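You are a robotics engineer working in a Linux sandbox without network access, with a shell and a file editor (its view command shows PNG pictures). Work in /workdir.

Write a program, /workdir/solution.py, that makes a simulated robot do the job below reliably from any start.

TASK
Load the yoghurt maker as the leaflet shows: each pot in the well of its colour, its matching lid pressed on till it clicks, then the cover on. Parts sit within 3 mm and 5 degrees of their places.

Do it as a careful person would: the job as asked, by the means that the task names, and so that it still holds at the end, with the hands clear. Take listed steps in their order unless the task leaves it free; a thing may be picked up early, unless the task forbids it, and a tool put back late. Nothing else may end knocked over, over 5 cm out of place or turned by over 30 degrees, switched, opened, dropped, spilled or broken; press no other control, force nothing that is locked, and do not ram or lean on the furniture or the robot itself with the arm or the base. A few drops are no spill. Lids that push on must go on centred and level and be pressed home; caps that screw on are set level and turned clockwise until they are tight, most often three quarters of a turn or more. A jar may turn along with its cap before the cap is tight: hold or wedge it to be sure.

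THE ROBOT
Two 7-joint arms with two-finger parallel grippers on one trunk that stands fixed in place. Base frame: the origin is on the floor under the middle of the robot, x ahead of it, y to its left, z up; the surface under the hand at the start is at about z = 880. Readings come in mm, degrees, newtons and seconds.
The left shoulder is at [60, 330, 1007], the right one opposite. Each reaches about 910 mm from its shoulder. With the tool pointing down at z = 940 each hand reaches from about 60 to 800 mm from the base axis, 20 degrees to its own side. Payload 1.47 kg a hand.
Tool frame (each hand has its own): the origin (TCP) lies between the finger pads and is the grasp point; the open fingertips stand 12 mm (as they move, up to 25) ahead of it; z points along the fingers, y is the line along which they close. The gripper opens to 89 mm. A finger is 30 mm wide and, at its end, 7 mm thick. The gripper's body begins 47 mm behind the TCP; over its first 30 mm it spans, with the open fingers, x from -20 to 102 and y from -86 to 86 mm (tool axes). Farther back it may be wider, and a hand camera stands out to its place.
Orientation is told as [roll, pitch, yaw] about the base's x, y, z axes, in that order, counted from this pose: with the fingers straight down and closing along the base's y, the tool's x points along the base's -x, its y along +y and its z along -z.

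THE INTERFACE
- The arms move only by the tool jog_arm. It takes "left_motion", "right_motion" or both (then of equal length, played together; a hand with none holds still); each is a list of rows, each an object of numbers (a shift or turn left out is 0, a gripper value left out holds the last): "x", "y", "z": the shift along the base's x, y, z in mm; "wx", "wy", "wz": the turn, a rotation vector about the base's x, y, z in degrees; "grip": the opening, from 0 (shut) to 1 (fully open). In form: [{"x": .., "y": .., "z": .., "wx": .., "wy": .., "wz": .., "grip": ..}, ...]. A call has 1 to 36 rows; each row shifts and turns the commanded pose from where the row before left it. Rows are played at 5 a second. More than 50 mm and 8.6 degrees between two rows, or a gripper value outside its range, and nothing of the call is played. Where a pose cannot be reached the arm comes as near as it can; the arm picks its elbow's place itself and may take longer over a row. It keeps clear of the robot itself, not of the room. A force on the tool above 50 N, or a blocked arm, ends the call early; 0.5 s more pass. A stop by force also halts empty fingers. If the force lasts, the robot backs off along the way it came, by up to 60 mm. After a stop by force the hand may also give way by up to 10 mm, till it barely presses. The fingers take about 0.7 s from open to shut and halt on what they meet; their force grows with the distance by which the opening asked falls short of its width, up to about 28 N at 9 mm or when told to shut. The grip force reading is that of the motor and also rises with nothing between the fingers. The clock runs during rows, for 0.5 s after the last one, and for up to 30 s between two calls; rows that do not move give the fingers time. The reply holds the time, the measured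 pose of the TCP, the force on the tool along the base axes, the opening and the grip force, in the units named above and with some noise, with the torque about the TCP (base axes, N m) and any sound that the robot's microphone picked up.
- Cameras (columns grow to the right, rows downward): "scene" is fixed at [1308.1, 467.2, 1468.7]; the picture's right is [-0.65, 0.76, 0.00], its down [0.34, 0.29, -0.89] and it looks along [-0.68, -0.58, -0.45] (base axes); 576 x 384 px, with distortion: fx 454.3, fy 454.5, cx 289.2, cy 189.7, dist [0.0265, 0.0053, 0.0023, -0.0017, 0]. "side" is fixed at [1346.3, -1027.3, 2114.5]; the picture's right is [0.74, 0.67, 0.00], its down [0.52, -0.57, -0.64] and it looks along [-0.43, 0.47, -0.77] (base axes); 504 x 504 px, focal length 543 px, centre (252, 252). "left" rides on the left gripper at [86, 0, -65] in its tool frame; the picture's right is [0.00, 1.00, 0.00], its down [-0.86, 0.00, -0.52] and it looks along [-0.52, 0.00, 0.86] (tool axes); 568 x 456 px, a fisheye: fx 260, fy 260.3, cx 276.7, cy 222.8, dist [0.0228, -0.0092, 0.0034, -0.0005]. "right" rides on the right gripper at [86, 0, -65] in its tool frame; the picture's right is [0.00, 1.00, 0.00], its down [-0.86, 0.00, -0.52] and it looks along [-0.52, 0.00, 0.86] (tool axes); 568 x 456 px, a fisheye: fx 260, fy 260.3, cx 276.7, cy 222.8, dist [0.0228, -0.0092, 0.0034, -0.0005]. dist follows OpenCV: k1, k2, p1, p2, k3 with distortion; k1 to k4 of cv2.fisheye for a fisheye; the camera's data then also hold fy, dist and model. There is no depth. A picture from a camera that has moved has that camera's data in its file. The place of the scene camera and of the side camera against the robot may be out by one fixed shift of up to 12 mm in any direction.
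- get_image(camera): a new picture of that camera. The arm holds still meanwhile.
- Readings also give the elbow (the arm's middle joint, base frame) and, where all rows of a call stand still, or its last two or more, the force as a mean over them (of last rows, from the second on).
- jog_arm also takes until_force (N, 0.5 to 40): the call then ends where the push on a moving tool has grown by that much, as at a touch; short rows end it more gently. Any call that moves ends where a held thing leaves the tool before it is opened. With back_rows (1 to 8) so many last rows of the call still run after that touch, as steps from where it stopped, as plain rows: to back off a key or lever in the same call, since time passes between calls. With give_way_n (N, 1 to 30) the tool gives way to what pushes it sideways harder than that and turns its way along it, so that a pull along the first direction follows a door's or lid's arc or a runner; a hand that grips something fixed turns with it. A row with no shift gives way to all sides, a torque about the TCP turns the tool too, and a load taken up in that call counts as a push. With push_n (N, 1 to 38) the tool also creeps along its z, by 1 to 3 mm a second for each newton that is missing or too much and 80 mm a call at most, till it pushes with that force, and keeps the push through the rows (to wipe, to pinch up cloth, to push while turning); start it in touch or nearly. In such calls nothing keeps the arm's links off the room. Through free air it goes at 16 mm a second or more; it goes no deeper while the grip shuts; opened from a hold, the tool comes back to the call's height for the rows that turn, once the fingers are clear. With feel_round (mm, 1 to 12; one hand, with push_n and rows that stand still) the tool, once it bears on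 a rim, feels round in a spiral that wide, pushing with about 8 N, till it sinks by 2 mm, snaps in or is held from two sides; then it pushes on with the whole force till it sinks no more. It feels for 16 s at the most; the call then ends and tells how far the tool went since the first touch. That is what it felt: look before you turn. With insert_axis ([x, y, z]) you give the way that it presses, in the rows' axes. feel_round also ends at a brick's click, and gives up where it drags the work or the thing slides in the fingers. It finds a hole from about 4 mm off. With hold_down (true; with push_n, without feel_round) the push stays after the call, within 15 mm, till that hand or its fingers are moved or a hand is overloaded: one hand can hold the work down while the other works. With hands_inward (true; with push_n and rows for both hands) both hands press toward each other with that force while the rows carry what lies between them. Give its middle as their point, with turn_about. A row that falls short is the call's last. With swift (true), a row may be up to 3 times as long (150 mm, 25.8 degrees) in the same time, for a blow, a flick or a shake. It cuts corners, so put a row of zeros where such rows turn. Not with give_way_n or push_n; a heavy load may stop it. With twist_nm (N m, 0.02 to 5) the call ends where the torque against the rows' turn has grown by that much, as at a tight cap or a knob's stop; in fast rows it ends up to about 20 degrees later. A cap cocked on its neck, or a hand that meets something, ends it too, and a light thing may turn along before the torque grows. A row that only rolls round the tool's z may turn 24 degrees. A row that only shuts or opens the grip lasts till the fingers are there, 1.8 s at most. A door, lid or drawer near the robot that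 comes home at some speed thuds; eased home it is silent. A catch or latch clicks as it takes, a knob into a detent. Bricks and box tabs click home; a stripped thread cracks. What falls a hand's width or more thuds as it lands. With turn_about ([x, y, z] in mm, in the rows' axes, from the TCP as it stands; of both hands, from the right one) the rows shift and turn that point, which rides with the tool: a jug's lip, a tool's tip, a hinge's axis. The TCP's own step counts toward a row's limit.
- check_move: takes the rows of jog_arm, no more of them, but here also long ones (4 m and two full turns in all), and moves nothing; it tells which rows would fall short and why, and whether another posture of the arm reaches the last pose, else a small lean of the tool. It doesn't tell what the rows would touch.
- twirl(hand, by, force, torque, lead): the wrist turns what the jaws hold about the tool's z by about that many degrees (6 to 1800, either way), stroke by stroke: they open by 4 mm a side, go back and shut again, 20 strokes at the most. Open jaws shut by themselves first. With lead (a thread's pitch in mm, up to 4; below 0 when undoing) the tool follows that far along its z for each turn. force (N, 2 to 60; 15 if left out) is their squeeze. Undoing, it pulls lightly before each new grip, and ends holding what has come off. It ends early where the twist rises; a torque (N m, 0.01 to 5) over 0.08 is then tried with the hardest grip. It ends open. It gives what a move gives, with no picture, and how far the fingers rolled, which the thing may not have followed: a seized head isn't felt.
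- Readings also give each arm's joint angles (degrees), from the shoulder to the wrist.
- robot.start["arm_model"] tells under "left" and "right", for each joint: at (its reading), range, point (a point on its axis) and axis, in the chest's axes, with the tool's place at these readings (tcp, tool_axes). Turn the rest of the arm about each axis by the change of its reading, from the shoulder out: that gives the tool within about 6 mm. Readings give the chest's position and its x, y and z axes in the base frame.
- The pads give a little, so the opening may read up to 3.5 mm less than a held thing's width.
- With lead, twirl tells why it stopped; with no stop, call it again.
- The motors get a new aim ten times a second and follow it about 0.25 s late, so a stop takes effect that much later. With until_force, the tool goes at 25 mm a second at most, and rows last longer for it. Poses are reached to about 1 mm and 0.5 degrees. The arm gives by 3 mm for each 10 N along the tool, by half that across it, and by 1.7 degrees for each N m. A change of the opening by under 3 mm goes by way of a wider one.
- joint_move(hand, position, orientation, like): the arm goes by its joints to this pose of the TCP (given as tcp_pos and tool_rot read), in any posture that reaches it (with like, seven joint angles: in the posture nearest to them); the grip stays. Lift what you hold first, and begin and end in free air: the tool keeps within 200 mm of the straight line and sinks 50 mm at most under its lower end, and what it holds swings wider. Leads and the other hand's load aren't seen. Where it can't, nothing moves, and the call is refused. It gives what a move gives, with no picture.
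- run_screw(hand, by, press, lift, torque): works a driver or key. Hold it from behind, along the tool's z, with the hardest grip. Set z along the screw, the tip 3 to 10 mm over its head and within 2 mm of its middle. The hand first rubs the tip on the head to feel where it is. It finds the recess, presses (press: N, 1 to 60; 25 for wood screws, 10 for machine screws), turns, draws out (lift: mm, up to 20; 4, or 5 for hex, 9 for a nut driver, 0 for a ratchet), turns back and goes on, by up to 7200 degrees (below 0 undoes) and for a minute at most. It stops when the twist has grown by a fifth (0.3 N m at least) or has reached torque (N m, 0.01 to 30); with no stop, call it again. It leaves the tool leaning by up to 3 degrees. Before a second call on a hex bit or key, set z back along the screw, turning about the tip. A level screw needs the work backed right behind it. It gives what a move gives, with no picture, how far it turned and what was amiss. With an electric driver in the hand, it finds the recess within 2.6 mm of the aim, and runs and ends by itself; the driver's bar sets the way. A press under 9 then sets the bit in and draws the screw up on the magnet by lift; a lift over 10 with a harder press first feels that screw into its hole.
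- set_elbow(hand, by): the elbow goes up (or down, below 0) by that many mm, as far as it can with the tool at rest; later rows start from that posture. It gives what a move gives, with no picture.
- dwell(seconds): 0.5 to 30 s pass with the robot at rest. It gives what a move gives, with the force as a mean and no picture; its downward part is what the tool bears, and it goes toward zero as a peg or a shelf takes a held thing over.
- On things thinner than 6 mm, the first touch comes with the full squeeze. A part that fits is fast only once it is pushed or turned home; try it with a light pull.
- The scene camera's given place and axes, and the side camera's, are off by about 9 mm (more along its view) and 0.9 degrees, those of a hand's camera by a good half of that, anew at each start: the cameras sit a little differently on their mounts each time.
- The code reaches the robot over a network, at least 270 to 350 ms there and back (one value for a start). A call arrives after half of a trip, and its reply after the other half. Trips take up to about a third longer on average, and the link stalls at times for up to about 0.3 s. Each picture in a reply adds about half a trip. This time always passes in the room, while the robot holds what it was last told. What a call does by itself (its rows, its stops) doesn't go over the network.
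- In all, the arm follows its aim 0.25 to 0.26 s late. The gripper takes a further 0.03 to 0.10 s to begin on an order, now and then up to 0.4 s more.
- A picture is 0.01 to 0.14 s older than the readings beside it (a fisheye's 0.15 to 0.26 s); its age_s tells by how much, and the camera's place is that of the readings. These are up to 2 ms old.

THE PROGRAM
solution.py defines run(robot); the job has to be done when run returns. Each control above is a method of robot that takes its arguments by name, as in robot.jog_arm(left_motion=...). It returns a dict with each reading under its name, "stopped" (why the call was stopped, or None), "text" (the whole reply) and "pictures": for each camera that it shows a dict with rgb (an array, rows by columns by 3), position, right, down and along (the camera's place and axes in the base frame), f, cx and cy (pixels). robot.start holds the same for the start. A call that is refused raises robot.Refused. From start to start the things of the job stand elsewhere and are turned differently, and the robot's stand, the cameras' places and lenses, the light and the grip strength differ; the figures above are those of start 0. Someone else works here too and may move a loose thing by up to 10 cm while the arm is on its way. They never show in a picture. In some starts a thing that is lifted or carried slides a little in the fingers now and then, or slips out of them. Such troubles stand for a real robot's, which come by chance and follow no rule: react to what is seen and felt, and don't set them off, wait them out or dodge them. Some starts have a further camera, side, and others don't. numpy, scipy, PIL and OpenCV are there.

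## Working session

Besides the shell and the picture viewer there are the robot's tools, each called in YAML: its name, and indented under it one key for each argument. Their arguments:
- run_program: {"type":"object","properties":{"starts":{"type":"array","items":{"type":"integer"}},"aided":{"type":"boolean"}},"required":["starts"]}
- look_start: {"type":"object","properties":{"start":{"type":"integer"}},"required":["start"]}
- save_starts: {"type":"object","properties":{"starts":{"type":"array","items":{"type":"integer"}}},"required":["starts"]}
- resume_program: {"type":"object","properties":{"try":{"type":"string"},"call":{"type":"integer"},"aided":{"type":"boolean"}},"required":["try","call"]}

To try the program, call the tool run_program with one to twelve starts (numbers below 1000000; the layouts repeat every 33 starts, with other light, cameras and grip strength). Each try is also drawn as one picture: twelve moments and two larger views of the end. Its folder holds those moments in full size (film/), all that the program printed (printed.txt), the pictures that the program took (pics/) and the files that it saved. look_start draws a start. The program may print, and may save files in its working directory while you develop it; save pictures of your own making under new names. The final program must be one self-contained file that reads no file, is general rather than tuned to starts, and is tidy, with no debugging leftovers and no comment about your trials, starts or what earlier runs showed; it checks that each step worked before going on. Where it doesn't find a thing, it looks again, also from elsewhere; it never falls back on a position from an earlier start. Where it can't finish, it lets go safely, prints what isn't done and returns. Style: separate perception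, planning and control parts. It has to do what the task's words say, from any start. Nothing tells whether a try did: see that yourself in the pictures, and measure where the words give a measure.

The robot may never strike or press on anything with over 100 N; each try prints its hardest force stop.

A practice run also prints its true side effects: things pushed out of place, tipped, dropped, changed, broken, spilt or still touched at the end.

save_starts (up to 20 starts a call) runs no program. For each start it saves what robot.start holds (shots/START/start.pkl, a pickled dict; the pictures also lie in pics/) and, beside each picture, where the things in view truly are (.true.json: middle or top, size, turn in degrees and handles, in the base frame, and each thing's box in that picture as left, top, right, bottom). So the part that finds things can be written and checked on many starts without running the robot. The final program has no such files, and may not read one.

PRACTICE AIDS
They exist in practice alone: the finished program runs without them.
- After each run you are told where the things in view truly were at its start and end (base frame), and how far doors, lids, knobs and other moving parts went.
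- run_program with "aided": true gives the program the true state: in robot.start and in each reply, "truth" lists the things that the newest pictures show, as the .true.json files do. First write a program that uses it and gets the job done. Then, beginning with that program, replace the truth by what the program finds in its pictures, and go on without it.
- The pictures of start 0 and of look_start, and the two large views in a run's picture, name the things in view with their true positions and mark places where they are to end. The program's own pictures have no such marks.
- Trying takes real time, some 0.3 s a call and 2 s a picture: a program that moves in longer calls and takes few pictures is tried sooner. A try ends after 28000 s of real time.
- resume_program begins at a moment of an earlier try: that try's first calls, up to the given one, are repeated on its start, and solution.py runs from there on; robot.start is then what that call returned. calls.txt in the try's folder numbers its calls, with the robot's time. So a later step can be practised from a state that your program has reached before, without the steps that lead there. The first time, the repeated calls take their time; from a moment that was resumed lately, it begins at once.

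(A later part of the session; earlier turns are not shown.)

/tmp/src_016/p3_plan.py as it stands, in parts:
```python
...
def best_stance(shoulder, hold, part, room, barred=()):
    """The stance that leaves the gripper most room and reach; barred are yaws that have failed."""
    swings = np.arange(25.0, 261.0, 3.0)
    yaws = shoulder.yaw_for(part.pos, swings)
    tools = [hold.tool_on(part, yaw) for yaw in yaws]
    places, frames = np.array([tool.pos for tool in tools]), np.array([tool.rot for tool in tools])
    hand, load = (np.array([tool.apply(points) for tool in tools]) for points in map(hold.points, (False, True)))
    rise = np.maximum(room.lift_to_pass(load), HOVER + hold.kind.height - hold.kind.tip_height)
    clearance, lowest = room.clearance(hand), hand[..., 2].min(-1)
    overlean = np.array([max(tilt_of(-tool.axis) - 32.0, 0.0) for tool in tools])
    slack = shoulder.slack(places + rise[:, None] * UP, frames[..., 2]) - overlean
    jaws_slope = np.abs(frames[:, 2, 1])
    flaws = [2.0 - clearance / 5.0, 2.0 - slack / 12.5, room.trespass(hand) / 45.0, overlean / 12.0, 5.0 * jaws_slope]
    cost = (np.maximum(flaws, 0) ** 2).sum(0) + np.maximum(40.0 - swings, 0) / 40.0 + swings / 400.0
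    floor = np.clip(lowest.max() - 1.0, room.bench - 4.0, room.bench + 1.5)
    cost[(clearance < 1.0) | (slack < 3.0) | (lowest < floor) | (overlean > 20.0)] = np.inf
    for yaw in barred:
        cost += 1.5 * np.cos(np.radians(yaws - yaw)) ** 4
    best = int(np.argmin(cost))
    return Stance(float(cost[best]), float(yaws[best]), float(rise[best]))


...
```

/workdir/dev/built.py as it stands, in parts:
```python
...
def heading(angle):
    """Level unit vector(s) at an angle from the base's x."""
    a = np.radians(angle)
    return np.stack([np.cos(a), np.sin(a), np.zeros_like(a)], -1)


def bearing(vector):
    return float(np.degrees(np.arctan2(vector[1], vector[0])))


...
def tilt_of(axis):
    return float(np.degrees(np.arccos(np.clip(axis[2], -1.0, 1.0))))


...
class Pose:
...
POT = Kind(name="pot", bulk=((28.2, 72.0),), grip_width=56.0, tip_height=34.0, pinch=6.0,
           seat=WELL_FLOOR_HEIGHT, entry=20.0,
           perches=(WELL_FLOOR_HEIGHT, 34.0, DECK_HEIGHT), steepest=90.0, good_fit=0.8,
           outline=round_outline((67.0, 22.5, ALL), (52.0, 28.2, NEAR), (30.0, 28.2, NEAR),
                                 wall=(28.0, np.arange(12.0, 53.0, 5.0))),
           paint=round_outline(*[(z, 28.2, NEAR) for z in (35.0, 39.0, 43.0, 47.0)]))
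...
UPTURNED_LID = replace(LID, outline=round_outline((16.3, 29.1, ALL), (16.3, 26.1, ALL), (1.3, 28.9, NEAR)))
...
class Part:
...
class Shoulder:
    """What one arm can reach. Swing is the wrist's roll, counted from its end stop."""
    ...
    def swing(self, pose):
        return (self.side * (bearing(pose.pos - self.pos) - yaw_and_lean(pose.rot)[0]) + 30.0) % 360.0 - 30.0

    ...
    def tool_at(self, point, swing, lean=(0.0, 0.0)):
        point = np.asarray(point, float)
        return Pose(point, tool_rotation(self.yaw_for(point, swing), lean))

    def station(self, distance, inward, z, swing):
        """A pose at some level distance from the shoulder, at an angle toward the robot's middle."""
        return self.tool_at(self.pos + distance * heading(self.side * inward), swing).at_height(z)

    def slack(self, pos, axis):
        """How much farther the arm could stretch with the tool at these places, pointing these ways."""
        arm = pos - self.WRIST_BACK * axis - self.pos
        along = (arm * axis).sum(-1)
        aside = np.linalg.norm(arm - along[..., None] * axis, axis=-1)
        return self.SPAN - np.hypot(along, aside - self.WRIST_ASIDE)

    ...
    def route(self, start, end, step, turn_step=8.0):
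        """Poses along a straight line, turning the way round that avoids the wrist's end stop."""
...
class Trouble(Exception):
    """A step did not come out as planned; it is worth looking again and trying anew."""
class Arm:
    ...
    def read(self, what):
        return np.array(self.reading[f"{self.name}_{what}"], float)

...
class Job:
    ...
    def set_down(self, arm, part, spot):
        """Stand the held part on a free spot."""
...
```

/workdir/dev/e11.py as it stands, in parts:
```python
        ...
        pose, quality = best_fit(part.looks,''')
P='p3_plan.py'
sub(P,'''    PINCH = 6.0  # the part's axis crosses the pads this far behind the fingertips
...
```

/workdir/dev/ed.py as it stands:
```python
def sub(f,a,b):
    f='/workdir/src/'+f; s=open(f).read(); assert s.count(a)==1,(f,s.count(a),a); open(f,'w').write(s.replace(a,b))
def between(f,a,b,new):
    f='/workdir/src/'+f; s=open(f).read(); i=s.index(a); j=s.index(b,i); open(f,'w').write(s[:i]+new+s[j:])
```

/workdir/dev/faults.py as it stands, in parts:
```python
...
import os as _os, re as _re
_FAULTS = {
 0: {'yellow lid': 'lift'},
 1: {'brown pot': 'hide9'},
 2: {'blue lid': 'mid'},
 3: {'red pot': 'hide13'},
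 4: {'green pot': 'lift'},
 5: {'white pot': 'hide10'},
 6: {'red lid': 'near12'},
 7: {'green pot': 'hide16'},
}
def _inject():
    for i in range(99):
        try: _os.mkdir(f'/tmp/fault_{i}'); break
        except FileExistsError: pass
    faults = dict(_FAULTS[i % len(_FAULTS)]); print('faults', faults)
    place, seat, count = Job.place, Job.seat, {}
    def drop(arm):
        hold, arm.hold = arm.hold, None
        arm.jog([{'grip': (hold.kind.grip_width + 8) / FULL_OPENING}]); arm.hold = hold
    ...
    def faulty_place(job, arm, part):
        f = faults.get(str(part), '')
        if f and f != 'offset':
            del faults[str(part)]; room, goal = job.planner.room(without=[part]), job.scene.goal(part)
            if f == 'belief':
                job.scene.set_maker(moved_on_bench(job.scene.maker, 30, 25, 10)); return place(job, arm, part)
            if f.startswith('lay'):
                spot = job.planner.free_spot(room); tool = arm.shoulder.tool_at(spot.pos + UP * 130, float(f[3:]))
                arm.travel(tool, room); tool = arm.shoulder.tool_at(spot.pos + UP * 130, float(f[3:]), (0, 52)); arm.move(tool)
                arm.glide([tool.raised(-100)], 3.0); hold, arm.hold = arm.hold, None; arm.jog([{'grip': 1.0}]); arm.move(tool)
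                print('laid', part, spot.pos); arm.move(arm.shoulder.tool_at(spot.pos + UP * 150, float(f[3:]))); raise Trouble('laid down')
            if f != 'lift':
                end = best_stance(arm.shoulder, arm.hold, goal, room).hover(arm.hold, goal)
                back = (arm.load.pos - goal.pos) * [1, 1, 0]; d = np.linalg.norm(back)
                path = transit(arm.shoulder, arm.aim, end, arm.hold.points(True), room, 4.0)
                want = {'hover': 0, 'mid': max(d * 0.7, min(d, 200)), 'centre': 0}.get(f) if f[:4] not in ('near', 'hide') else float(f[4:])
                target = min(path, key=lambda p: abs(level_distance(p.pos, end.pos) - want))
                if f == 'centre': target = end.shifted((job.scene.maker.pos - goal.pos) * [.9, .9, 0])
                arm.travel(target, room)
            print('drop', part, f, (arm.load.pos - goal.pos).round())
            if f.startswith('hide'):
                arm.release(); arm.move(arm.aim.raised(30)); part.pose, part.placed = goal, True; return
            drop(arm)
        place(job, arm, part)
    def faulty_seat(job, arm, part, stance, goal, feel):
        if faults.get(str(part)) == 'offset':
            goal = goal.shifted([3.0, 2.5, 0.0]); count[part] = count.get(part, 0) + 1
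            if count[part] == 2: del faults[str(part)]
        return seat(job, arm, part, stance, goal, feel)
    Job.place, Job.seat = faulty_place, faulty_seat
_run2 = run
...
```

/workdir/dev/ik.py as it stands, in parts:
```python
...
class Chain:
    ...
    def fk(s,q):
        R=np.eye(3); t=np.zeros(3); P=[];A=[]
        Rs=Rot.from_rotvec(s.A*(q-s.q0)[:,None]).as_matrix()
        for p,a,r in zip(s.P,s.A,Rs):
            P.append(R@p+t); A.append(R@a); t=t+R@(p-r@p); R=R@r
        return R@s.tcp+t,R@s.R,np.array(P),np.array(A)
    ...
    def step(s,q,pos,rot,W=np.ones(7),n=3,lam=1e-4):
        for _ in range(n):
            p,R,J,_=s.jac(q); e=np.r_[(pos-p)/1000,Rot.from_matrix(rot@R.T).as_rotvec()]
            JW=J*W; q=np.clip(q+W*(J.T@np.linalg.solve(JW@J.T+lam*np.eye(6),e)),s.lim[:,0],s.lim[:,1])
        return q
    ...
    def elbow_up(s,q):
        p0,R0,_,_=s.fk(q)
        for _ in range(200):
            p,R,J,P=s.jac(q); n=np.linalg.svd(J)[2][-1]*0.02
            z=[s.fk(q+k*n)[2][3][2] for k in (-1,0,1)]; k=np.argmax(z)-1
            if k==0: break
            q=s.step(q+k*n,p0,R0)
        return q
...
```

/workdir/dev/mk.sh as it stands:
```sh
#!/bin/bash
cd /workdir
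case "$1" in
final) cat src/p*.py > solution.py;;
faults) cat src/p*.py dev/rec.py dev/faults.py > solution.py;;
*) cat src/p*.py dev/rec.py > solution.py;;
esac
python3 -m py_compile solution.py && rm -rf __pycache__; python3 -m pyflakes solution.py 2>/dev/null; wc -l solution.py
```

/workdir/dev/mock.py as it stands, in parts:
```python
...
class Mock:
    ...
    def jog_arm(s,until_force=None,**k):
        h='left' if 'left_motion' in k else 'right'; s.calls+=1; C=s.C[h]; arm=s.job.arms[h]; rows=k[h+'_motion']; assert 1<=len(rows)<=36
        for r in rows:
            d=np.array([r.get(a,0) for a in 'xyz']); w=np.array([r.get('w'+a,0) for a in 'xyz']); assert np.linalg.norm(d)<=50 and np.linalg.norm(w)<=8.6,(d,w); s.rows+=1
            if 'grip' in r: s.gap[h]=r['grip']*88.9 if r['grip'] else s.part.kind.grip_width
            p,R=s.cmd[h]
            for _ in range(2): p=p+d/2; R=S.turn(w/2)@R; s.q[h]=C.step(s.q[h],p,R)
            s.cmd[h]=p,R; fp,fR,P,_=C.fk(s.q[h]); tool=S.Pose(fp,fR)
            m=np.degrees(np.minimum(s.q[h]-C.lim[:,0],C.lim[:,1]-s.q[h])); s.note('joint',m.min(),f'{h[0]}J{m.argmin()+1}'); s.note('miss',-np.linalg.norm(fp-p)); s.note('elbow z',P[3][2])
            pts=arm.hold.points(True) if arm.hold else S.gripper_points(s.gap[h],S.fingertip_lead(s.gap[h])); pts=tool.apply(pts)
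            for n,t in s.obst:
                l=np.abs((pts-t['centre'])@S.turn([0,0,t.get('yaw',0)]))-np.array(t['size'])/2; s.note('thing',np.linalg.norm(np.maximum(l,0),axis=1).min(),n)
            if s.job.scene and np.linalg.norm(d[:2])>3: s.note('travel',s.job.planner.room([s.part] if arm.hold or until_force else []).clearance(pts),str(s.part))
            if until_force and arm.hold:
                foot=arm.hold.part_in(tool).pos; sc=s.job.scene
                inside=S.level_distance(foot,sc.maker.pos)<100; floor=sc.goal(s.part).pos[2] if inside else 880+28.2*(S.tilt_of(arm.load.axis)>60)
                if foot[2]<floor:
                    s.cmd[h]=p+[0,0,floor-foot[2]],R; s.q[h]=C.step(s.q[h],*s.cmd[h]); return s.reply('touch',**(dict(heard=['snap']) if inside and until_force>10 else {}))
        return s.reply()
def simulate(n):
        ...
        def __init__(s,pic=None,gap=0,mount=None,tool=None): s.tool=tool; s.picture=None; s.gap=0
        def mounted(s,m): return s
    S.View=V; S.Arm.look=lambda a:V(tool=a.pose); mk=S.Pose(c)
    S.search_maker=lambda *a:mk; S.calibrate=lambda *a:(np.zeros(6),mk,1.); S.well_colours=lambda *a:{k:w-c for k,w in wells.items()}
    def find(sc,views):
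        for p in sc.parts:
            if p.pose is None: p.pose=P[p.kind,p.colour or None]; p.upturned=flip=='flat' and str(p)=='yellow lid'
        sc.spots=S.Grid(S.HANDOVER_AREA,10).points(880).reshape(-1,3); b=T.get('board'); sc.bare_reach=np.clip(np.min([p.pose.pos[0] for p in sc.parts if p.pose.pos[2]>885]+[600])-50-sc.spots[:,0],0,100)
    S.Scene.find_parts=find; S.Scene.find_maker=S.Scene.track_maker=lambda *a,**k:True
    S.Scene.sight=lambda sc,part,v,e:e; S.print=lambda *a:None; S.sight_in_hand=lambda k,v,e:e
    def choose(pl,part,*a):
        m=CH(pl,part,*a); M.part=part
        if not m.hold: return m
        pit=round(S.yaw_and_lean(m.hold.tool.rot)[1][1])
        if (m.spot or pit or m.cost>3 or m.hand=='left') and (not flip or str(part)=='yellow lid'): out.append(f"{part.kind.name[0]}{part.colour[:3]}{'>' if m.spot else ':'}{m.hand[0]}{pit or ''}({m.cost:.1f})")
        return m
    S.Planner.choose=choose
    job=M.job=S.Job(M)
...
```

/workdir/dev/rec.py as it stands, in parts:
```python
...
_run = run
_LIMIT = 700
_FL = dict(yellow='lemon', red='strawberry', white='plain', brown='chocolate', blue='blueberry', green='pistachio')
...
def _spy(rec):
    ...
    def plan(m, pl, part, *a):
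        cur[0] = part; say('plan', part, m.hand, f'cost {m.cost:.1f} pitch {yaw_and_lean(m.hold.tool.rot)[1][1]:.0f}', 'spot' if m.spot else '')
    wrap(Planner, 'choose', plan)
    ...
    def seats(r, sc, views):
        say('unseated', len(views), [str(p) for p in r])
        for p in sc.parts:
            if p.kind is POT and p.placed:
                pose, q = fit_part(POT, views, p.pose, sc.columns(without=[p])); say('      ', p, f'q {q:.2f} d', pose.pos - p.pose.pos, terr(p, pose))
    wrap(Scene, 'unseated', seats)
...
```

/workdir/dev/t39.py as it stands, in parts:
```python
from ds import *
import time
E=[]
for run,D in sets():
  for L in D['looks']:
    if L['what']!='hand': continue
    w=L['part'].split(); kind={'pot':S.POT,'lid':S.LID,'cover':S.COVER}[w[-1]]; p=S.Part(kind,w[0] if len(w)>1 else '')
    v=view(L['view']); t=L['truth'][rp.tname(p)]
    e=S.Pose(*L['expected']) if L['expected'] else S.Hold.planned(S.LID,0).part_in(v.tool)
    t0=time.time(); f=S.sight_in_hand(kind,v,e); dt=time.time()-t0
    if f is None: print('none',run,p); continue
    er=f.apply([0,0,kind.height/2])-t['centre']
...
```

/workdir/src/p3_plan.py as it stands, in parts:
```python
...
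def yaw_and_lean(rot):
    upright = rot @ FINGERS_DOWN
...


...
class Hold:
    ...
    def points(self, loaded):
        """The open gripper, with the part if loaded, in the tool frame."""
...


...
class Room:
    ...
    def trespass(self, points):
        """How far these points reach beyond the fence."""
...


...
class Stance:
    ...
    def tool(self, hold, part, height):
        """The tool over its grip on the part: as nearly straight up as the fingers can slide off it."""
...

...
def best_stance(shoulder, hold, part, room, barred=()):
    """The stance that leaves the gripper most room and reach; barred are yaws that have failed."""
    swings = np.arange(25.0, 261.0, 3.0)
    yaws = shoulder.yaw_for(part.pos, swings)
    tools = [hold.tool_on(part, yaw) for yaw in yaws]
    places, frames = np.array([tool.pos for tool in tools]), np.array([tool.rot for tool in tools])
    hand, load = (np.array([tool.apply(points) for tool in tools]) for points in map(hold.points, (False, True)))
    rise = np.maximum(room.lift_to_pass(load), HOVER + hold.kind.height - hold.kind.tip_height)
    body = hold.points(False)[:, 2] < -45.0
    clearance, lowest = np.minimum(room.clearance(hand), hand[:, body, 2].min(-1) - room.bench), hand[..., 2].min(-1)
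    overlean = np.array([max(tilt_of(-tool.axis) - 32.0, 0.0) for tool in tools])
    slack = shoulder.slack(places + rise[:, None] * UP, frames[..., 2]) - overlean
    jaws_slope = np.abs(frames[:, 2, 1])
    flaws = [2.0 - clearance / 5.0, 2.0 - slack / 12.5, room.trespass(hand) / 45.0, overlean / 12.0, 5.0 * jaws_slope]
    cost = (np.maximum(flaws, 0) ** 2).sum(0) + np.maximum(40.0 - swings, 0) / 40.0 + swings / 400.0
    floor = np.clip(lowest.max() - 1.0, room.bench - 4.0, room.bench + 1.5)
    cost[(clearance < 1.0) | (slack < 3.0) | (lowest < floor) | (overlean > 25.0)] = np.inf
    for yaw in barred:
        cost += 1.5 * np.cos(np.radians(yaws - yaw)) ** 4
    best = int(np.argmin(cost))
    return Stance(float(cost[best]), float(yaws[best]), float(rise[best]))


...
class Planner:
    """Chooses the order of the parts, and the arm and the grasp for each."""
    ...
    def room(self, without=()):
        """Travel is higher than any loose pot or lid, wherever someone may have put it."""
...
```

```bash
cd /workdir/dev; cat > e12.py <<'EOF'
from ed import *
P='p3_plan.py'
sub(P,'''    body = hold.points(False)[:, 2] < -45.0
    clearance, lowest = np.minimum(room.clearance(hand), hand[:, body, 2].min(-1) - room.bench), hand[..., 2].min(-1)
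''','''    clearance, lowest = room.clearance(hand), hand[..., 2].min(-1)
    body_height = hand[:, hold.points(False)[:, 2] < -45.0, 2].min(-1) - room.bench
''')
sub(P,'''    flaws = [2.0 - clearance / 5.0, 2.0 - slack / 12.5, room.trespass(hand) / 45.0, overlean / 12.0, 5.0 * jaws_slope]
''','''    flaws = [2.0 - clearance / 5.0, 2.0 - body_height / 7.0, 2.0 - slack / 12.5, room.trespass(hand) / 45.0,
             overlean / 12.0, 5.0 * jaws_slope]
''')
sub(P,'(overlean > 25.0)','(overlean > 27.0)')
EOF
python3 e12.py; sed -i 's/S.Scene.find_parts=find;/S.Scene.find_parts=find; S.Scene.unseated=lambda *a:[];/; s/S.print=lambda \*a:None/S.print=lambda *a:out.append(a[0])/' mock.py
export OMP_NUM_THREADS=1; V=1 FLIP=flat timeout 500 python3 mock.py 7 16 17 18 19 20 > /tmp/m1 2>&1 & sleep 2; V=1 FLIP=edge timeout 500 python3 mock.py 10 11 12 13 14 15 > /tmp/m2 2>&1; wait; cat /tmp/m1 /tmp/m2 | cut -c1-250
```

```text
  lid [478.19 -96.37 880.  ] 154.41267477828077
7 done 255 calls 20 elbow 1682 rows joint=0/lJ5@147 miss=-6@147 elbow z=1167@233 travel=10/cover@250 lyel>l56(17.1) lyel>r-32(9.5)
  lid [516.16 -38.47 880.  ] 214.59328991483903
16 done 241 calls 18 elbow 1597 rows joint=21/rJ7@202 miss=0@241 elbow z=1165@166 travel=10/cover@236 lyel>l56(16.9) lyel>l-32(9.6)
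  lid [594.8  -48.15 880.  ] 182.3255743058357
17 done 252 calls 16 elbow 1686 rows joint=0/lJ3@151 miss=-16@151 elbow z=1186@219 travel=10/cover@247 lyel>l56(17.2) lyel>r-32(9.6)
  lid [590.03 -42.94 880.  ] 187.91695265868506
18 done 247 calls 22 elbow 1633 rows joint=13/rJ7@155 miss=0@247 elbow z=1157@144 travel=10/cover@242 lyel>l56(16.9) lyel>r-32(9.5)
  lid [ 377.89 -133.91  880.  ] 272.56908903280555
19 done 247 calls 16 elbow 1632 rows joint=18/rJ7@212 miss=0@247 elbow z=1175@188 travel=10/cover@242 lyel>r56(16.7) lyel>r-32(9.5)
  lid [ 442.38 -112.77  880.  ] 169.92560713338676
20 done 264 calls 25 elbow 1716 rows joint=23/lJ7@21 miss=0@264 elbow z=1165@217 travel=10/cover@259 lyel>l56(17.1) lyel>r-32(9.4)
  lid [726.24  41.44 880.  ] 224.47569890618362
10 FAIL the yellow lid is lost or cannot be gripped where it is 225 calls 27 elbow 1570 rows joint=21/lJ7@18 miss=0@225 elbow z=1186@54 travel=10/brown pot@155 lyel:l(inf) lyel:l(inf) lyel:l(inf) lyel:l(inf) lyel:l(inf) lyel:l(inf)
  lid [ 465.37 -160.72  880.  ] 165.72159153234688
11 done 269 calls 22 elbow 1819 rows joint=16/lJ7@176 miss=0@269 elbow z=1194@75 travel=7/yellow lid@166 lyel>l-88(15.4) lyel>l-32(9.5)
  lid [642.77 -30.01 880.  ] 153.9686919288753
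12 done 259 calls 22 elbow 1712 rows joint=21/lJ7@20 miss=0@259 elbow z=1165@224 travel=10/cover@254 lyel>l-32(9.7)
  lid [ 662.34 -134.4   880.  ] 149.3884167918149
13 FAIL the yellow lid is lost or cannot be gripped where it is 184 calls 20 elbow 1273 rows joint=22/lJ7@178 miss=0@184 elbow z=1172@143 travel=10/red lid@151 lyel:l(inf) lyel:l(inf) lyel:l(inf)
  lid [ 638.51 -138.33  880.  ] 173.29583640318836
14 done 243 calls 22 elbow 1582 rows joint=18/rJ7@200 miss=0@243 elbow z=1173@134 travel=10/cover@238 lyel>r-88(13.2) lyel>l-32(9.4)
  lid [681.99 -26.24 880.  ] 216.77284442932256
15 done 278 calls 21 elbow 1880 rows joint=19/lJ7@168 miss=0@278 elbow z=1176@169 travel=10/cover@273 lyel>r-88(11.9) lyel>l-32(9.7)
```

```bash
cd /workdir/dev; python3 - <<'EOF'
from ed import *
sub('p3_plan.py','body_height / 7.0','body_height / 5.0')
f='/workdir/dev/faults.py'; s=open(f).read()
i=s.index('_FAULTS = {'); j=s.index('def _inject')
s=s[:i]+'''_FAULTS = {
 0: {'white lid': 'flip2', 'blue lid': 'near50'},
 1: {'red lid': 'flip1', 'brown lid': 'flip2'},
 2: {'white pot': 'near10', 'yellow lid': 'flip2'},
 3: {'red lid': 'near55', 'white lid': 'near45', 'green lid': 'near60'},
 4: {'yellow pot': 'lay100', 'blue lid': 'flip2', 'white lid': 'flip1'},
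 5: {'yellow lid': 'near30', 'brown lid': 'near40', 'white pot': 'near50'},
}
'''+s[j:]
s=s.replace("        if f and f != 'offset':","        if f and f != 'offset' and not f.startswith('flip'):")
s=s.replace("    Job.place, Job.seat = faulty_place, faulty_seat","""    choose, set_down, fake = Planner.choose, Job.set_down, {}
    def faulty_choose(pl, part):
        if faults.get(str(part), '').startswith('flip'): fake[part] = int(faults.pop(str(part))[4]); part.upturned = True; print('flipping', part)
        return choose(pl, part)
    def faulty_set_down(job, arm, part, spot):
        try: set_down(job, arm, part, spot)
        except Trouble: fake.pop(part, 0); raise
        if part in fake and not part.upturned and (fake[part] == 1 or tilt_of(spot.axis) < 45): del fake[part]; raise Trouble('flipped on purpose')
    lose = Part.lose
    def faulty_lose(p, near): fake.pop(p, 0); lose(p, near)
    Part.looks, Part.lose = property(lambda p: UPTURNED_LID if p.upturned != (p in fake) else p.kind), faulty_lose
    Planner.choose, Job.set_down = faulty_choose, faulty_set_down
    Job.place, Job.seat = faulty_place, faulty_seat""")
open(f,'w').write(s)
f='/workdir/dev/rec.py'; s=open(f).read()
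s=s.replace("""f'cost {m.cost:.1f} pitch {yaw_and_lean(m.hold.tool.rot)[1][1]:.0f}', 'spot' if m.spot else '')""","""f'cost {m.cost:.1f}', m.hold and f'pitch {yaw_and_lean(m.hold.tool.rot)[1][1]:.0f}', f'spot {tilt_of(m.spot.axis):.0f}' if m.spot else '', 'UPTURNED' * part.upturned)""")
s=s.replace("if p.kind is POT and p.placed:\n","if p in r:\n")
open(f,'w').write(s)
EOF
OMP_NUM_THREADS=1 timeout 500 python3 t38.py '025*' > /tmp/m1 & sleep 2; OMP_NUM_THREADS=1 timeout 280 python3 t39.py;  OMP_NUM_THREADS=1 V=1 FLIP=flat timeout 500 python3 mock.py 7 17; wait; cat /tmp/m1; cd ..; dev/mk.sh faults; rm -rf /tmp/fault_*; awk 'length>120' src/*.py
```

```text
153 [16.76  0.9   0.23] [179.45   2.71   6.26]
  lid [478.19 -96.37 880.  ] 154.41267477828077
7 done 277 calls 20 elbow 1928 rows joint=0/lJ7@152 miss=-96@152 elbow z=1086@152 travel=10/cover@272 lyel>l52(17.0) yellow lid: the left arm did not get where it was sent; looking again lyel>r52(17.7) lyel>r-32(9.5)
  lid [594.8  -48.15 880.  ] 182.3255743058357
17 done 254 calls 18 elbow 1687 rows joint=10/rJ7@162 miss=0@254 elbow z=1186@221 travel=10/cover@249 lyel>l52(17.1) lyel>r-32(9.6)
025_start35 23s  red lid 15.4/17 [-0.04  1.69  0.66]; -> 17.3 [0.66 0.89 0.75];
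025_start55 22s  red lid 8.9/10 [1.04 0.56 1.35]; -> 9.9 [0.8  0.14 1.42]; white lid 9.9/11 [0.3  1.58 2.99]; -> 11.8 [-1.35  0.07  3.13]; -> 10.2 [0.17 1.15 3.01];
025_start56 23s  blue lid 14.9/16 [-0.97  0.36  0.22]; -> 16.1 [0.55 0.7  0.35];
025_start62 23s  white lid 11.8/12 [0.4  0.25 1.08]; -> 12.3 [0.38 0.27 1.08];
025_start71 20s  white lid 12.2/13 [-1.11  0.27  1.53]; -> 12.0 [-0.39  0.5   1.56];
025_start76 21s  white lid 13.3/15 [-1.24  0.39  1.26]; -> 16.0 [-2.11  0.73  1.34];
025_start79 18s  red lid 14.8/14 [-0.72  0.16 -0.04]; -> 14.7 [ 2.14  0.12 -0.03]; white lid 14.3/15 [0.35 1.   1.67]; -> 15.1 [0.16 1.51 1.7 ];
025_start97 19s  white lid 12.5/13 [-0.22 -0.27  1.9 ]; -> 13.3 [-0.29  0.36  1.94]; green lid 10.5/11 [0.55 0.26 1.06]; -> 10.6 [0.26 0.25 0.96];
1801 solution.py
```

```bash
cd /workdir/dev; cat ik.py | head -40; cat > t46.py <<'EOF'
"""Joint margins for strongly leaning stances, by distance and swing."""
from mock import *
M=Mock(0); C=M.C['right']; sh=S.Shoulder(np.array([60.,-330,1007])); park=sh.station(*S.Job.PARKING)
def go(q,a,b):
    worst=99; miss=0
    for p in sh.route(a,b,20,4):
        q=C.step(q,p.pos,p.rot); m=np.degrees(np.minimum(q-C.lim[:,0],C.lim[:,1]-q)); miss=max(miss,np.linalg.norm(C.fk(q)[0]-p.pos))
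        if m.min()<worst: worst,j=m.min(),m.argmin()+1
    return q,worst,j,miss
q=M.q['right']; q=go(q,S.Pose(*C.fk(q)[:2]),park)[0]; q0=C.elbow_up(q)
for lean in (52,-38):
  print('lean',lean,'swings',list(range(25,261,21)))
  for d in (330,420,520,620,720):
    row=''
    for sw in range(25,261,21):
        t=sh.tool_at(sh.pos+d*S.heading(35)-[0,0,60],sw,(0,lean))
        if sh.slack(t.pos,t.axis)<10: row+='    -    '; continue
        _,w,j,miss=go(q0,park,t); row+=f'{w:3.0f}J{j}'+(f'!{miss:<3.0f}' if miss>3 else '    ')
    print(d,row)
EOF
OMP_NUM_THREADS=1 timeout 500 python3 t46.py
```

```text
import sys; sys.path.insert(0,'/workdir/dev')
from lib import *
class Chain:
    def __init__(s,m,chest):
        s.q0=np.radians(m['at']); s.P=np.array(m['point'])+chest; s.A=np.array(m['axis']); s.A/=np.linalg.norm(s.A,axis=1,keepdims=True)
        s.tcp=np.array(m['tcp'])+chest; s.R=np.array(m['tool_axes']).T; s.lim=np.radians(m['range'])
    def fk(s,q):
        R=np.eye(3); t=np.zeros(3); P=[];A=[]
        Rs=Rot.from_rotvec(s.A*(q-s.q0)[:,None]).as_matrix()
        for p,a,r in zip(s.P,s.A,Rs):
            P.append(R@p+t); A.append(R@a); t=t+R@(p-r@p); R=R@r
        return R@s.tcp+t,R@s.R,np.array(P),np.array(A)
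    def jac(s,q):
        p,R,P,A=s.fk(q); return p,R,np.r_[np.cross(A,p-P).T/1000,A.T],P
    def step(s,q,pos,rot,W=np.ones(7),n=3,lam=1e-4):
        for _ in range(n):
            p,R,J,_=s.jac(q); e=np.r_[(pos-p)/1000,Rot.from_matrix(rot@R.T).as_rotvec()]
            JW=J*W; q=np.clip(q+W*(J.T@np.linalg.solve(JW@J.T+lam*np.eye(6),e)),s.lim[:,0],s.lim[:,1])
        return q
    def rows(s,q,rows,**k):
        p,R,_,_=s.fk(q)
        for r in rows:
            for _ in range(2):
                p=p+np.array([r.get(a,0) for a in 'xyz'])/2; R=S.turn([r.get('w'+a,0)/2 for a in 'xyz'])@R; q=s.step(q,p,R,**k)
        return q
    def elbow_up(s,q):
        p0,R0,_,_=s.fk(q)
        for _ in range(200):
            p,R,J,P=s.jac(q); n=np.linalg.svd(J)[2][-1]*0.02
            z=[s.fk(q+k*n)[2][3][2] for k in (-1,0,1)]; k=np.argmax(z)-1
            if k==0: break
            q=s.step(q+k*n,p0,R0)
        return q
if __name__=='__main__':
    L=pickle.load(open(f'/workdir/runs/{sys.argv[1]}/log.pkl','rb')); st=L[0][2]
    C={h:Chain(st['arm_model'][h],np.array(st['chest position'])) for h in ('left','right')}; last=st
    for n,(name,k,r) in enumerate(L[:int(sys.argv[2])]):
        if name=='jog_arm':
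            h='left' if 'left_motion' in k else 'right'; q=np.radians(last[h+'_joint angles'])
            q2=np.degrees(C[h].rows(q,k[h+'_motion']))
lean 52 swings [25, 46, 67, 88, 109, 130, 151, 172, 193, 214, 235, 256]
330  12J7     21J7     28J7     35J7     31J4     18J4      7J4      1J4      1J4      5J4      0J2      0J2    
420  18J7     27J7     35J7     36J7     37J7     33J4     24J4     20J4     18J4     18J4     20J4     17J2    
520     -     33J7     36J7     37J7     38J7     38J7     39J7     35J4     32J4     31J4     31J4     29J2    
620     -        -        -     37J7     38J7     38J7     39J7     39J7     39J7!6   39J7     39J7     36J2    
720     -        -        -        -     38J7     38J7     39J7     39J7     39J7     39J7     39J7     39J7    
lean -38 swings [25, 46, 67, 88, 109, 130, 151, 172, 193, 214, 235, 256]
330   7J4     15J4     25J4     34J4     38J7     39J7     39J7     39J7     39J7     39J7     39J7     39J7    
420  21J4     29J4     37J7     37J7     38J7     39J7     40J7!14  39J7     39J7     39J7     39J7     39J7    
520  35J7     36J7     37J7     38J7     38J7     39J7     40J7     40J7     40J7     39J7     39J7     39J7    
620  36J7     36J7     37J7     38J7     38J7        -        -        -        -        -        -     40J7    
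720  36J7     36J7     37J7        -        -        -        -        -        -        -        -        -    
```

```bash
cd /workdir/dev; python3 - <<'EOF'
from ed import *
sub('p3_plan.py','''    cost = (np.maximum(flaws, 0) ** 2).sum(0) + np.maximum(40.0 - swings, 0) / 40.0 + swings / 400.0
''','''    near_end_stop = np.maximum(40.0 + 2.0 * overlean - swings, 0) / 40.0
    cost = (np.maximum(flaws, 0) ** 2).sum(0) + near_end_stop + swings / 400.0
''')
EOF
export OMP_NUM_THREADS=1; V=1 FLIP=flat timeout 500 python3 mock.py 7 2 21 > /tmp/m1 2>&1 & sleep 2; V=1 LIE=bench timeout 500 python3 mock.py 1 3 5 > /tmp/m2 2>&1; wait; cat /tmp/m1 /tmp/m2 | cut -c1-250; cd ..; dev/mk.sh faults; rm -rf /tmp/fault_*
```

```text
  lid [478.19 -96.37 880.  ] 154.41267477828077
7 FAIL the left arm did not get where it was sent 160 calls 15 elbow 1257 rows joint=0/lJ7@152 miss=-2363@160 elbow z=823@160 travel=1/yellow lid@160 lyel>l52(17.4) yellow lid: the left arm did not get where it was sent; looking again
  lid [ 593.47 -139.04  880.  ] 157.6028488024716
2 done 229 calls 15 elbow 1593 rows joint=2/lJ4@162 miss=0@229 elbow z=1148@149 travel=10/cover@224 lyel>l52(17.7) lyel>l-32(9.9)
  lid [611.75 -12.97 880.  ] 157.39586222000915
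21 done 293 calls 34 elbow 1933 rows joint=19/lJ4@182 miss=0@293 elbow z=1159@172 travel=10/cover@288 lyel>l52(17.2) lyel>l-32(9.8)
  askew yellow [740.46  34.52 908.2 ] [-1.   -0.07  0.  ]
1 done 233 calls 20 elbow 1562 rows joint=21/rJ7@198 miss=0@233 elbow z=1193@122 travel=5/yellow pot@64 pyel:l(inf) pred>l(1.7) pyel:l(inf) pyel:l(inf) pwhi:r-4(1.0) pyel>r-36(12.1) pgre>l-4(1.9) pblu:r-12(2.3) pbro>l-4(1.8)
  askew yellow [715.51  17.87 908.2 ] [0.86 0.51 0.  ]
3 done 229 calls 16 elbow 1652 rows joint=18/rJ7@4 miss=0@229 elbow z=1010@47 travel=-4/yellow pot@39 pred:r-12(3.0) pyel>l84(24.8) pyel>l-36(10.0) pyel:r-4(1.0) pwhi>r-24(3.7) pgre>l-4(1.8) pbro:r8(1.7) pblu:r-12(2.3) lred:r4(1.0) lyel:r-4(0.6) c:r-
  askew yellow [717.3  282.69 908.2 ] [ 0.34 -0.94 -0.  ]
5 done 249 calls 25 elbow 1652 rows joint=23/rJ7@11 miss=0@249 elbow z=1009@72 travel=10/cover@244 pwhi>l-12(2.1) pyel>l88(15.4) pyel>l-36(9.4) pbro>l-4(1.8) pgre:l8(1.3) lwhi>l(2.2) lblu:r-4(0.6) lgre:r-4(0.5)
1802 solution.py
```

```bash
cd /workdir/dev; cat > t47.py <<'EOF'
from mock import *
a,b=map(int,sys.argv[2:4]); J=Mock.jog_arm
def jog(s,**k):
    h='left' if 'left_motion' in k else 'right'
    if a<=s.calls+1<=b and 'until_force' not in k:
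        rows=k[h+'_motion']; n=s.calls
        for i in range(0,len(rows),6):
            s.calls=n; r=J(s,**{h+'_motion':rows[i:i+6]}); P=S.Pose(*s.cmd[h]); sh=s.job.arms[h].shoulder
            print(s.calls,h,i,P.pos.round(),'swing',round(sh.swing(P)),'lean',S.yaw_and_lean(P.rot)[1].round(),r[h+'_joint angles'].round())
        if s.calls==b: raise SystemExit
        return r
    return J(s,**k)
Mock.jog_arm=jog; print(np.degrees(Mock(0).C['left'].lim).T); simulate(int(sys.argv[1]))
EOF
OMP_NUM_THREADS=1 FLIP=flat timeout 200 python3 t47.py 7 144 152 2>&1 | tail -24
```

```text
[[-175. -116. -175.   -3. -175.  -95. -175.]
 [ 175.  118.  175.  181.  175.  178.  175.]]
  lid [478.19 -96.37 880.  ] 154.41267477828077
144 right 0 [ 546. -216. 1010.] swing 61 lean [0. 0.] [  11.    4.    2.  105.   -0.   71. -119.]
145 right 0 [ 409. -353. 1117.] swing 51 lean [0. 0.] [   4.  -24.   -6.  116.   -2.   88. -127.]
145 right 6 [ 341. -421. 1170.] swing 40 lean [0. 0.] [   1.  -32.  -11.  112.   -6.  100. -132.]
147 left 0 [ 387.  240. 1093.] swing 101 lean [-0. 18.] [ -17.  -29.   14.  124.   25.   88. -101.]
147 left 6 [ 434.   60. 1017.] swing 149 lean [-0. 37.] [-11. -26.  35. 139.  57.  47. -77.]
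147 left 12 [473. -91. 953.] swing 181 lean [ 0. 52.] [  66.   12.  -17.  112.  155.   -5. -149.]
150 left 0 [473. -91. 908.] swing 181 lean [ 0. 52.] [  72.   17.  -24.  115.  161.    2. -153.]
151 left 0 [473. -91. 953.] swing 181 lean [ 0. 52.] [  66.   12.  -17.  112.  155.   -5. -149.]
152 left 0 [449. -81. 966.] swing 171 lean [-0. 31.] [   8.   30.   54.   90.  147.  -43. -165.]
152 left 6 [412. -67. 971.] swing 157 lean [-0. -1.] [  33.   61.   63.   40.  128.  -95. -175.]
152 left 12 [376. -52. 966.] swing 143 lean [ -0. -33.] [ -26.   65.   96.   77.  119.  -95. -175.]
152 left 18 [370. -50. 961.] swing 141 lean [ -0. -38.] [-126.  -96.  161.   -3. -175.  -95. -175.]
```

```bash
cd /workdir/dev; python3 - <<'EOF'
from ed import *
between('p3_plan.py','''    jaws_slope = np.abs''','''    for yaw in barred''','''    jaws_slope = np.abs(frames[:, 2, 1])
    outward = np.degrees(np.arcsin(frames[..., 2] @ heading(bearing(part.pos - shoulder.pos))))  # straightens the wrist
    flaws = [2.0 - clearance / 5.0, 2.0 - body_height / 5.0, 2.0 - slack / 12.5, room.trespass(hand) / 45.0,
             overlean / 12.0, (outward - 28.0) / 4.0, 5.0 * jaws_slope]
    cost = (np.maximum(flaws, 0) ** 2).sum(0) + np.maximum(40.0 - swings, 0) / 40.0 + swings / 400.0
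    floor = np.clip(lowest.max() - 1.0, room.bench - 4.0, room.bench + 1.5)
    cost[(clearance < 1.0) | (slack < 3.0) | (lowest < floor) | (overlean > 25.0) | (outward > 37.0)] = np.inf
''')
EOF
sed -i "s/s.note('elbow z',P\[3\]\[2\])/s.note('elbow z',P[3][2]); s.note('J6',np.degrees(s.q[h][5]))/" mock.py
export OMP_NUM_THREADS=1; V=1 FLIP=flat timeout 560 python3 mock.py 7 2 21 0 1 3 5 6 16 17 18 19 20 22 > /tmp/m1 2>&1 & sleep 2; (V=1 LIE=bench timeout 300 python3 mock.py 1 3 5 7 9 11 13 15;V=1 LIE=well timeout 250 python3 mock.py 2 4 6 8 10 12) > /tmp/m2 2>&1; wait; cat /tmp/m1 /tmp/m2 | grep -v '^  ' | sed 's/ calls.*rows//; s/elbow z/ez/; s/thing=[^@]*@[0-9]* //' | cut -c1-170
```

```text
7 done 252 joint=23/lJ7@21 miss=0@252 ez=1167@230 J6=14@145 travel=10/cover@247 lyel>r52(17.3) lyel>r-36(9.8)
2 done 227 joint=6/lJ7@159 miss=0@227 ez=1155@149 J6=33@164 travel=10/cover@222 lyel>l56(17.2) lyel>l-36(9.7)
21 done 294 joint=19/rJ4@191 miss=0@294 ez=1159@172 J6=19@192 travel=10/cover@289 lyel>l52(17.0) lyel>r-36(9.8)
0 done 276 joint=23/rJ7@10 miss=0@276 ez=1157@228 J6=19@168 travel=10/cover@271 lyel>r52(17.4) lyel>l-36(9.9)
1 done 258 joint=15/lJ4@165 miss=0@258 ez=1162@147 J6=23@164 travel=10/cover@253 lyel>r52(17.0) lyel>l-36(9.9)
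3 done 239 joint=18/rJ7@4 miss=0@239 ez=1154@148 J6=23@164 travel=10/cover@234 lyel>l52(17.0) lyel>r-36(10.0) lyel:r-4(0.7)
5 done 242 joint=23/rJ7@11 miss=0@242 ez=1136@162 J6=14@160 travel=10/cover@237 lyel>r52(17.4) lyel>r-36(9.8)
6 done 242 joint=22/rJ7@200 miss=0@242 ez=1164@187 J6=22@155 travel=10/cover@237 lyel>l52(17.2) lyel>r-36(9.8)
16 done 242 joint=21/rJ7@203 miss=0@242 ez=1165@167 J6=26@137 travel=10/cover@237 lyel>l52(17.0) lyel>l-36(9.8)
17 done 261 joint=10/rJ7@169 miss=0@261 ez=1171@158 J6=28@174 travel=10/cover@256 lyel>l(18.3) lyel>l52(17.0) lyel>r-36(9.9)
18 done 247 joint=13/rJ7@154 miss=0@247 ez=1162@216 J6=24@159 travel=10/cover@242 lyel>l52(17.0) lyel>r-36(9.8)
19 done 247 joint=18/rJ7@212 miss=0@247 ez=1175@188 J6=21@157 travel=10/cover@242 lyel>r52(16.9) lyel>r-36(9.8)
20 done 267 joint=23/lJ7@21 miss=0@267 ez=1165@220 J6=24@188 travel=10/cover@262 lyel>r52(17.4) lyel>l-36(9.5)
22 done 252 joint=13/rJ7@157 miss=0@252 ez=1176@191 J6=18@142 travel=10/cover@247 lyel>r52(17.4) lyel>r-36(9.7)
1 done 229 joint=21/rJ7@194 miss=0@229 ez=1192@122 J6=33@63 travel=1/yellow pot@64 pyel:l(inf) pred>l(1.7) pyel:l(inf) pyel:l(inf) pwhi:r-4(1.0) pyel>r-48(15.3) pgre>l-4(
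3 done 226 joint=18/rJ7@4 miss=0@226 ez=1156@38 J6=27@54 travel=-4/yellow pot@39 pred:r-12(3.0) pyel>l84(24.9) pyel>r-36(9.6) pyel:r-4(1.0) pwhi>r-24(3.7) pgre>l-4(1.8) p
5 done 248 joint=23/rJ7@11 miss=0@248 ez=1161@212 J6=24@80 travel=10/cover@243 pwhi>l-12(2.1) pyel>l88(15.4) pyel>r-36(9.0) pbro>l-4(1.8) pgre:l8(1.3) lwhi>l(2.2) lblu:r-
7 FAIL the yellow pot is lost or cannot be gripped where it is 83 joint=22/rJ7@68 miss=0@83 ez=1228@53 J6=57@32 travel=10/red pot@29 pyel:l(inf) pred>l(1.6) pyel:l(inf) p
9 FAIL the yellow pot is lost or cannot be gripped where it is 85 joint=22/rJ7@11 miss=0@85 ez=1204@49 J6=60@31 travel=10/white pot@54 pyel:l(inf) pred>l(1.6) pyel:l(inf)
11 done 263 joint=18/lJ4@42 miss=0@263 ez=1193@218 J6=29@42 travel=10/cover@258 pyel>l-88(12.3) pyel>l-36(9.0) pred>l(1.9) pwhi>l12(2.7) pgre>l(1.6) pblu:r-12(2.3) pbro>l
13 done 232 joint=19/lJ4@78 miss=0@232 ez=1174@156 J6=52@52 travel=10/cover@227 pwhi>l12(3.4) pred:l-12(2.3) pyel>l88(12.5) pyel>l-36(9.0) pbro>l-8(1.9) pblu:r-12(2.0) lw
15 done 274 joint=21/rJ7@79 miss=0@274 ez=1106@36 J6=18@34 travel=10/cover@269 pyel>l88(12.9) pyel>l-36(9.4) pred>l(1.8) pwhi>l12(2.8) pgre>l(1.6) pbro>l-4(1.6) lwhi>l(1.
2 done 240 joint=23/lJ7@31 miss=0@240 ez=1177@160 J6=50@105 travel=10/cover@235 pwhi>l20(3.7) pred>l(4.9) pred:r(3.6) pyel>r20(3.2) pbro>l-12(2.2) pblu:r-8(1.7) pgre>l-4(
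4 done 240 joint=13/rJ4@106 miss=0@240 ez=1164@206 J6=34@102 travel=-11/green pot@103 pyel>l-8(3.8) pyel:r-4(1.6) pred>l(1.9) pwhi>l-20(3.0) pgre>r-28(9.5) pbro>l-4(2.0) 
6 done 233 joint=22/rJ7@198 miss=0@233 ez=1164@178 J6=43@115 travel=10/cover@228 pyel>l-8(2.6) pyel:r-4(0.5) pwhi>l-16(2.7) pgre>l(1.8) pblu>r-16(4.5) pbro>r16(4.7) lwhi:
8 done 252 joint=4/rJ7@59 miss=0@252 ez=1184@46 J6=49@63 travel=-12/red pot@50 pyel>l-8(3.0) pred>r88(21.2) pred>r-36(9.0) pwhi>l12(3.1) pgre>l(1.6) pblu:r-12(2.3) pbro>l
10 done 260 joint=21/lJ7@18 miss=0@260 ez=1156@223 J6=37@120 travel=10/cover@255 pyel>l16(9.1) pyel:r16(5.1) pred:r-12(3.2) pwhi>l-16(2.7) pgre>l(1.7) pblu>l-24(3.7) pbro
12 done 273 joint=21/lJ7@20 miss=0@273 ez=1165@238 J6=36@105 travel=-11/green pot@90 pyel>l(3.0) pwhi>l12(3.5) pgre>r-84(17.1) pgre>l-40(9.1) pblu>l-16(2.8) pbro>l-4(2.1)
```

```bash
cd /workdir; sed -i 's/^_LIMIT = 700/_LIMIT = 620/' dev/rec.py; dev/mk.sh faults; rm -rf /tmp/fault_*; awk 'length>120' src/*.py
```

```text
1802 solution.py
```

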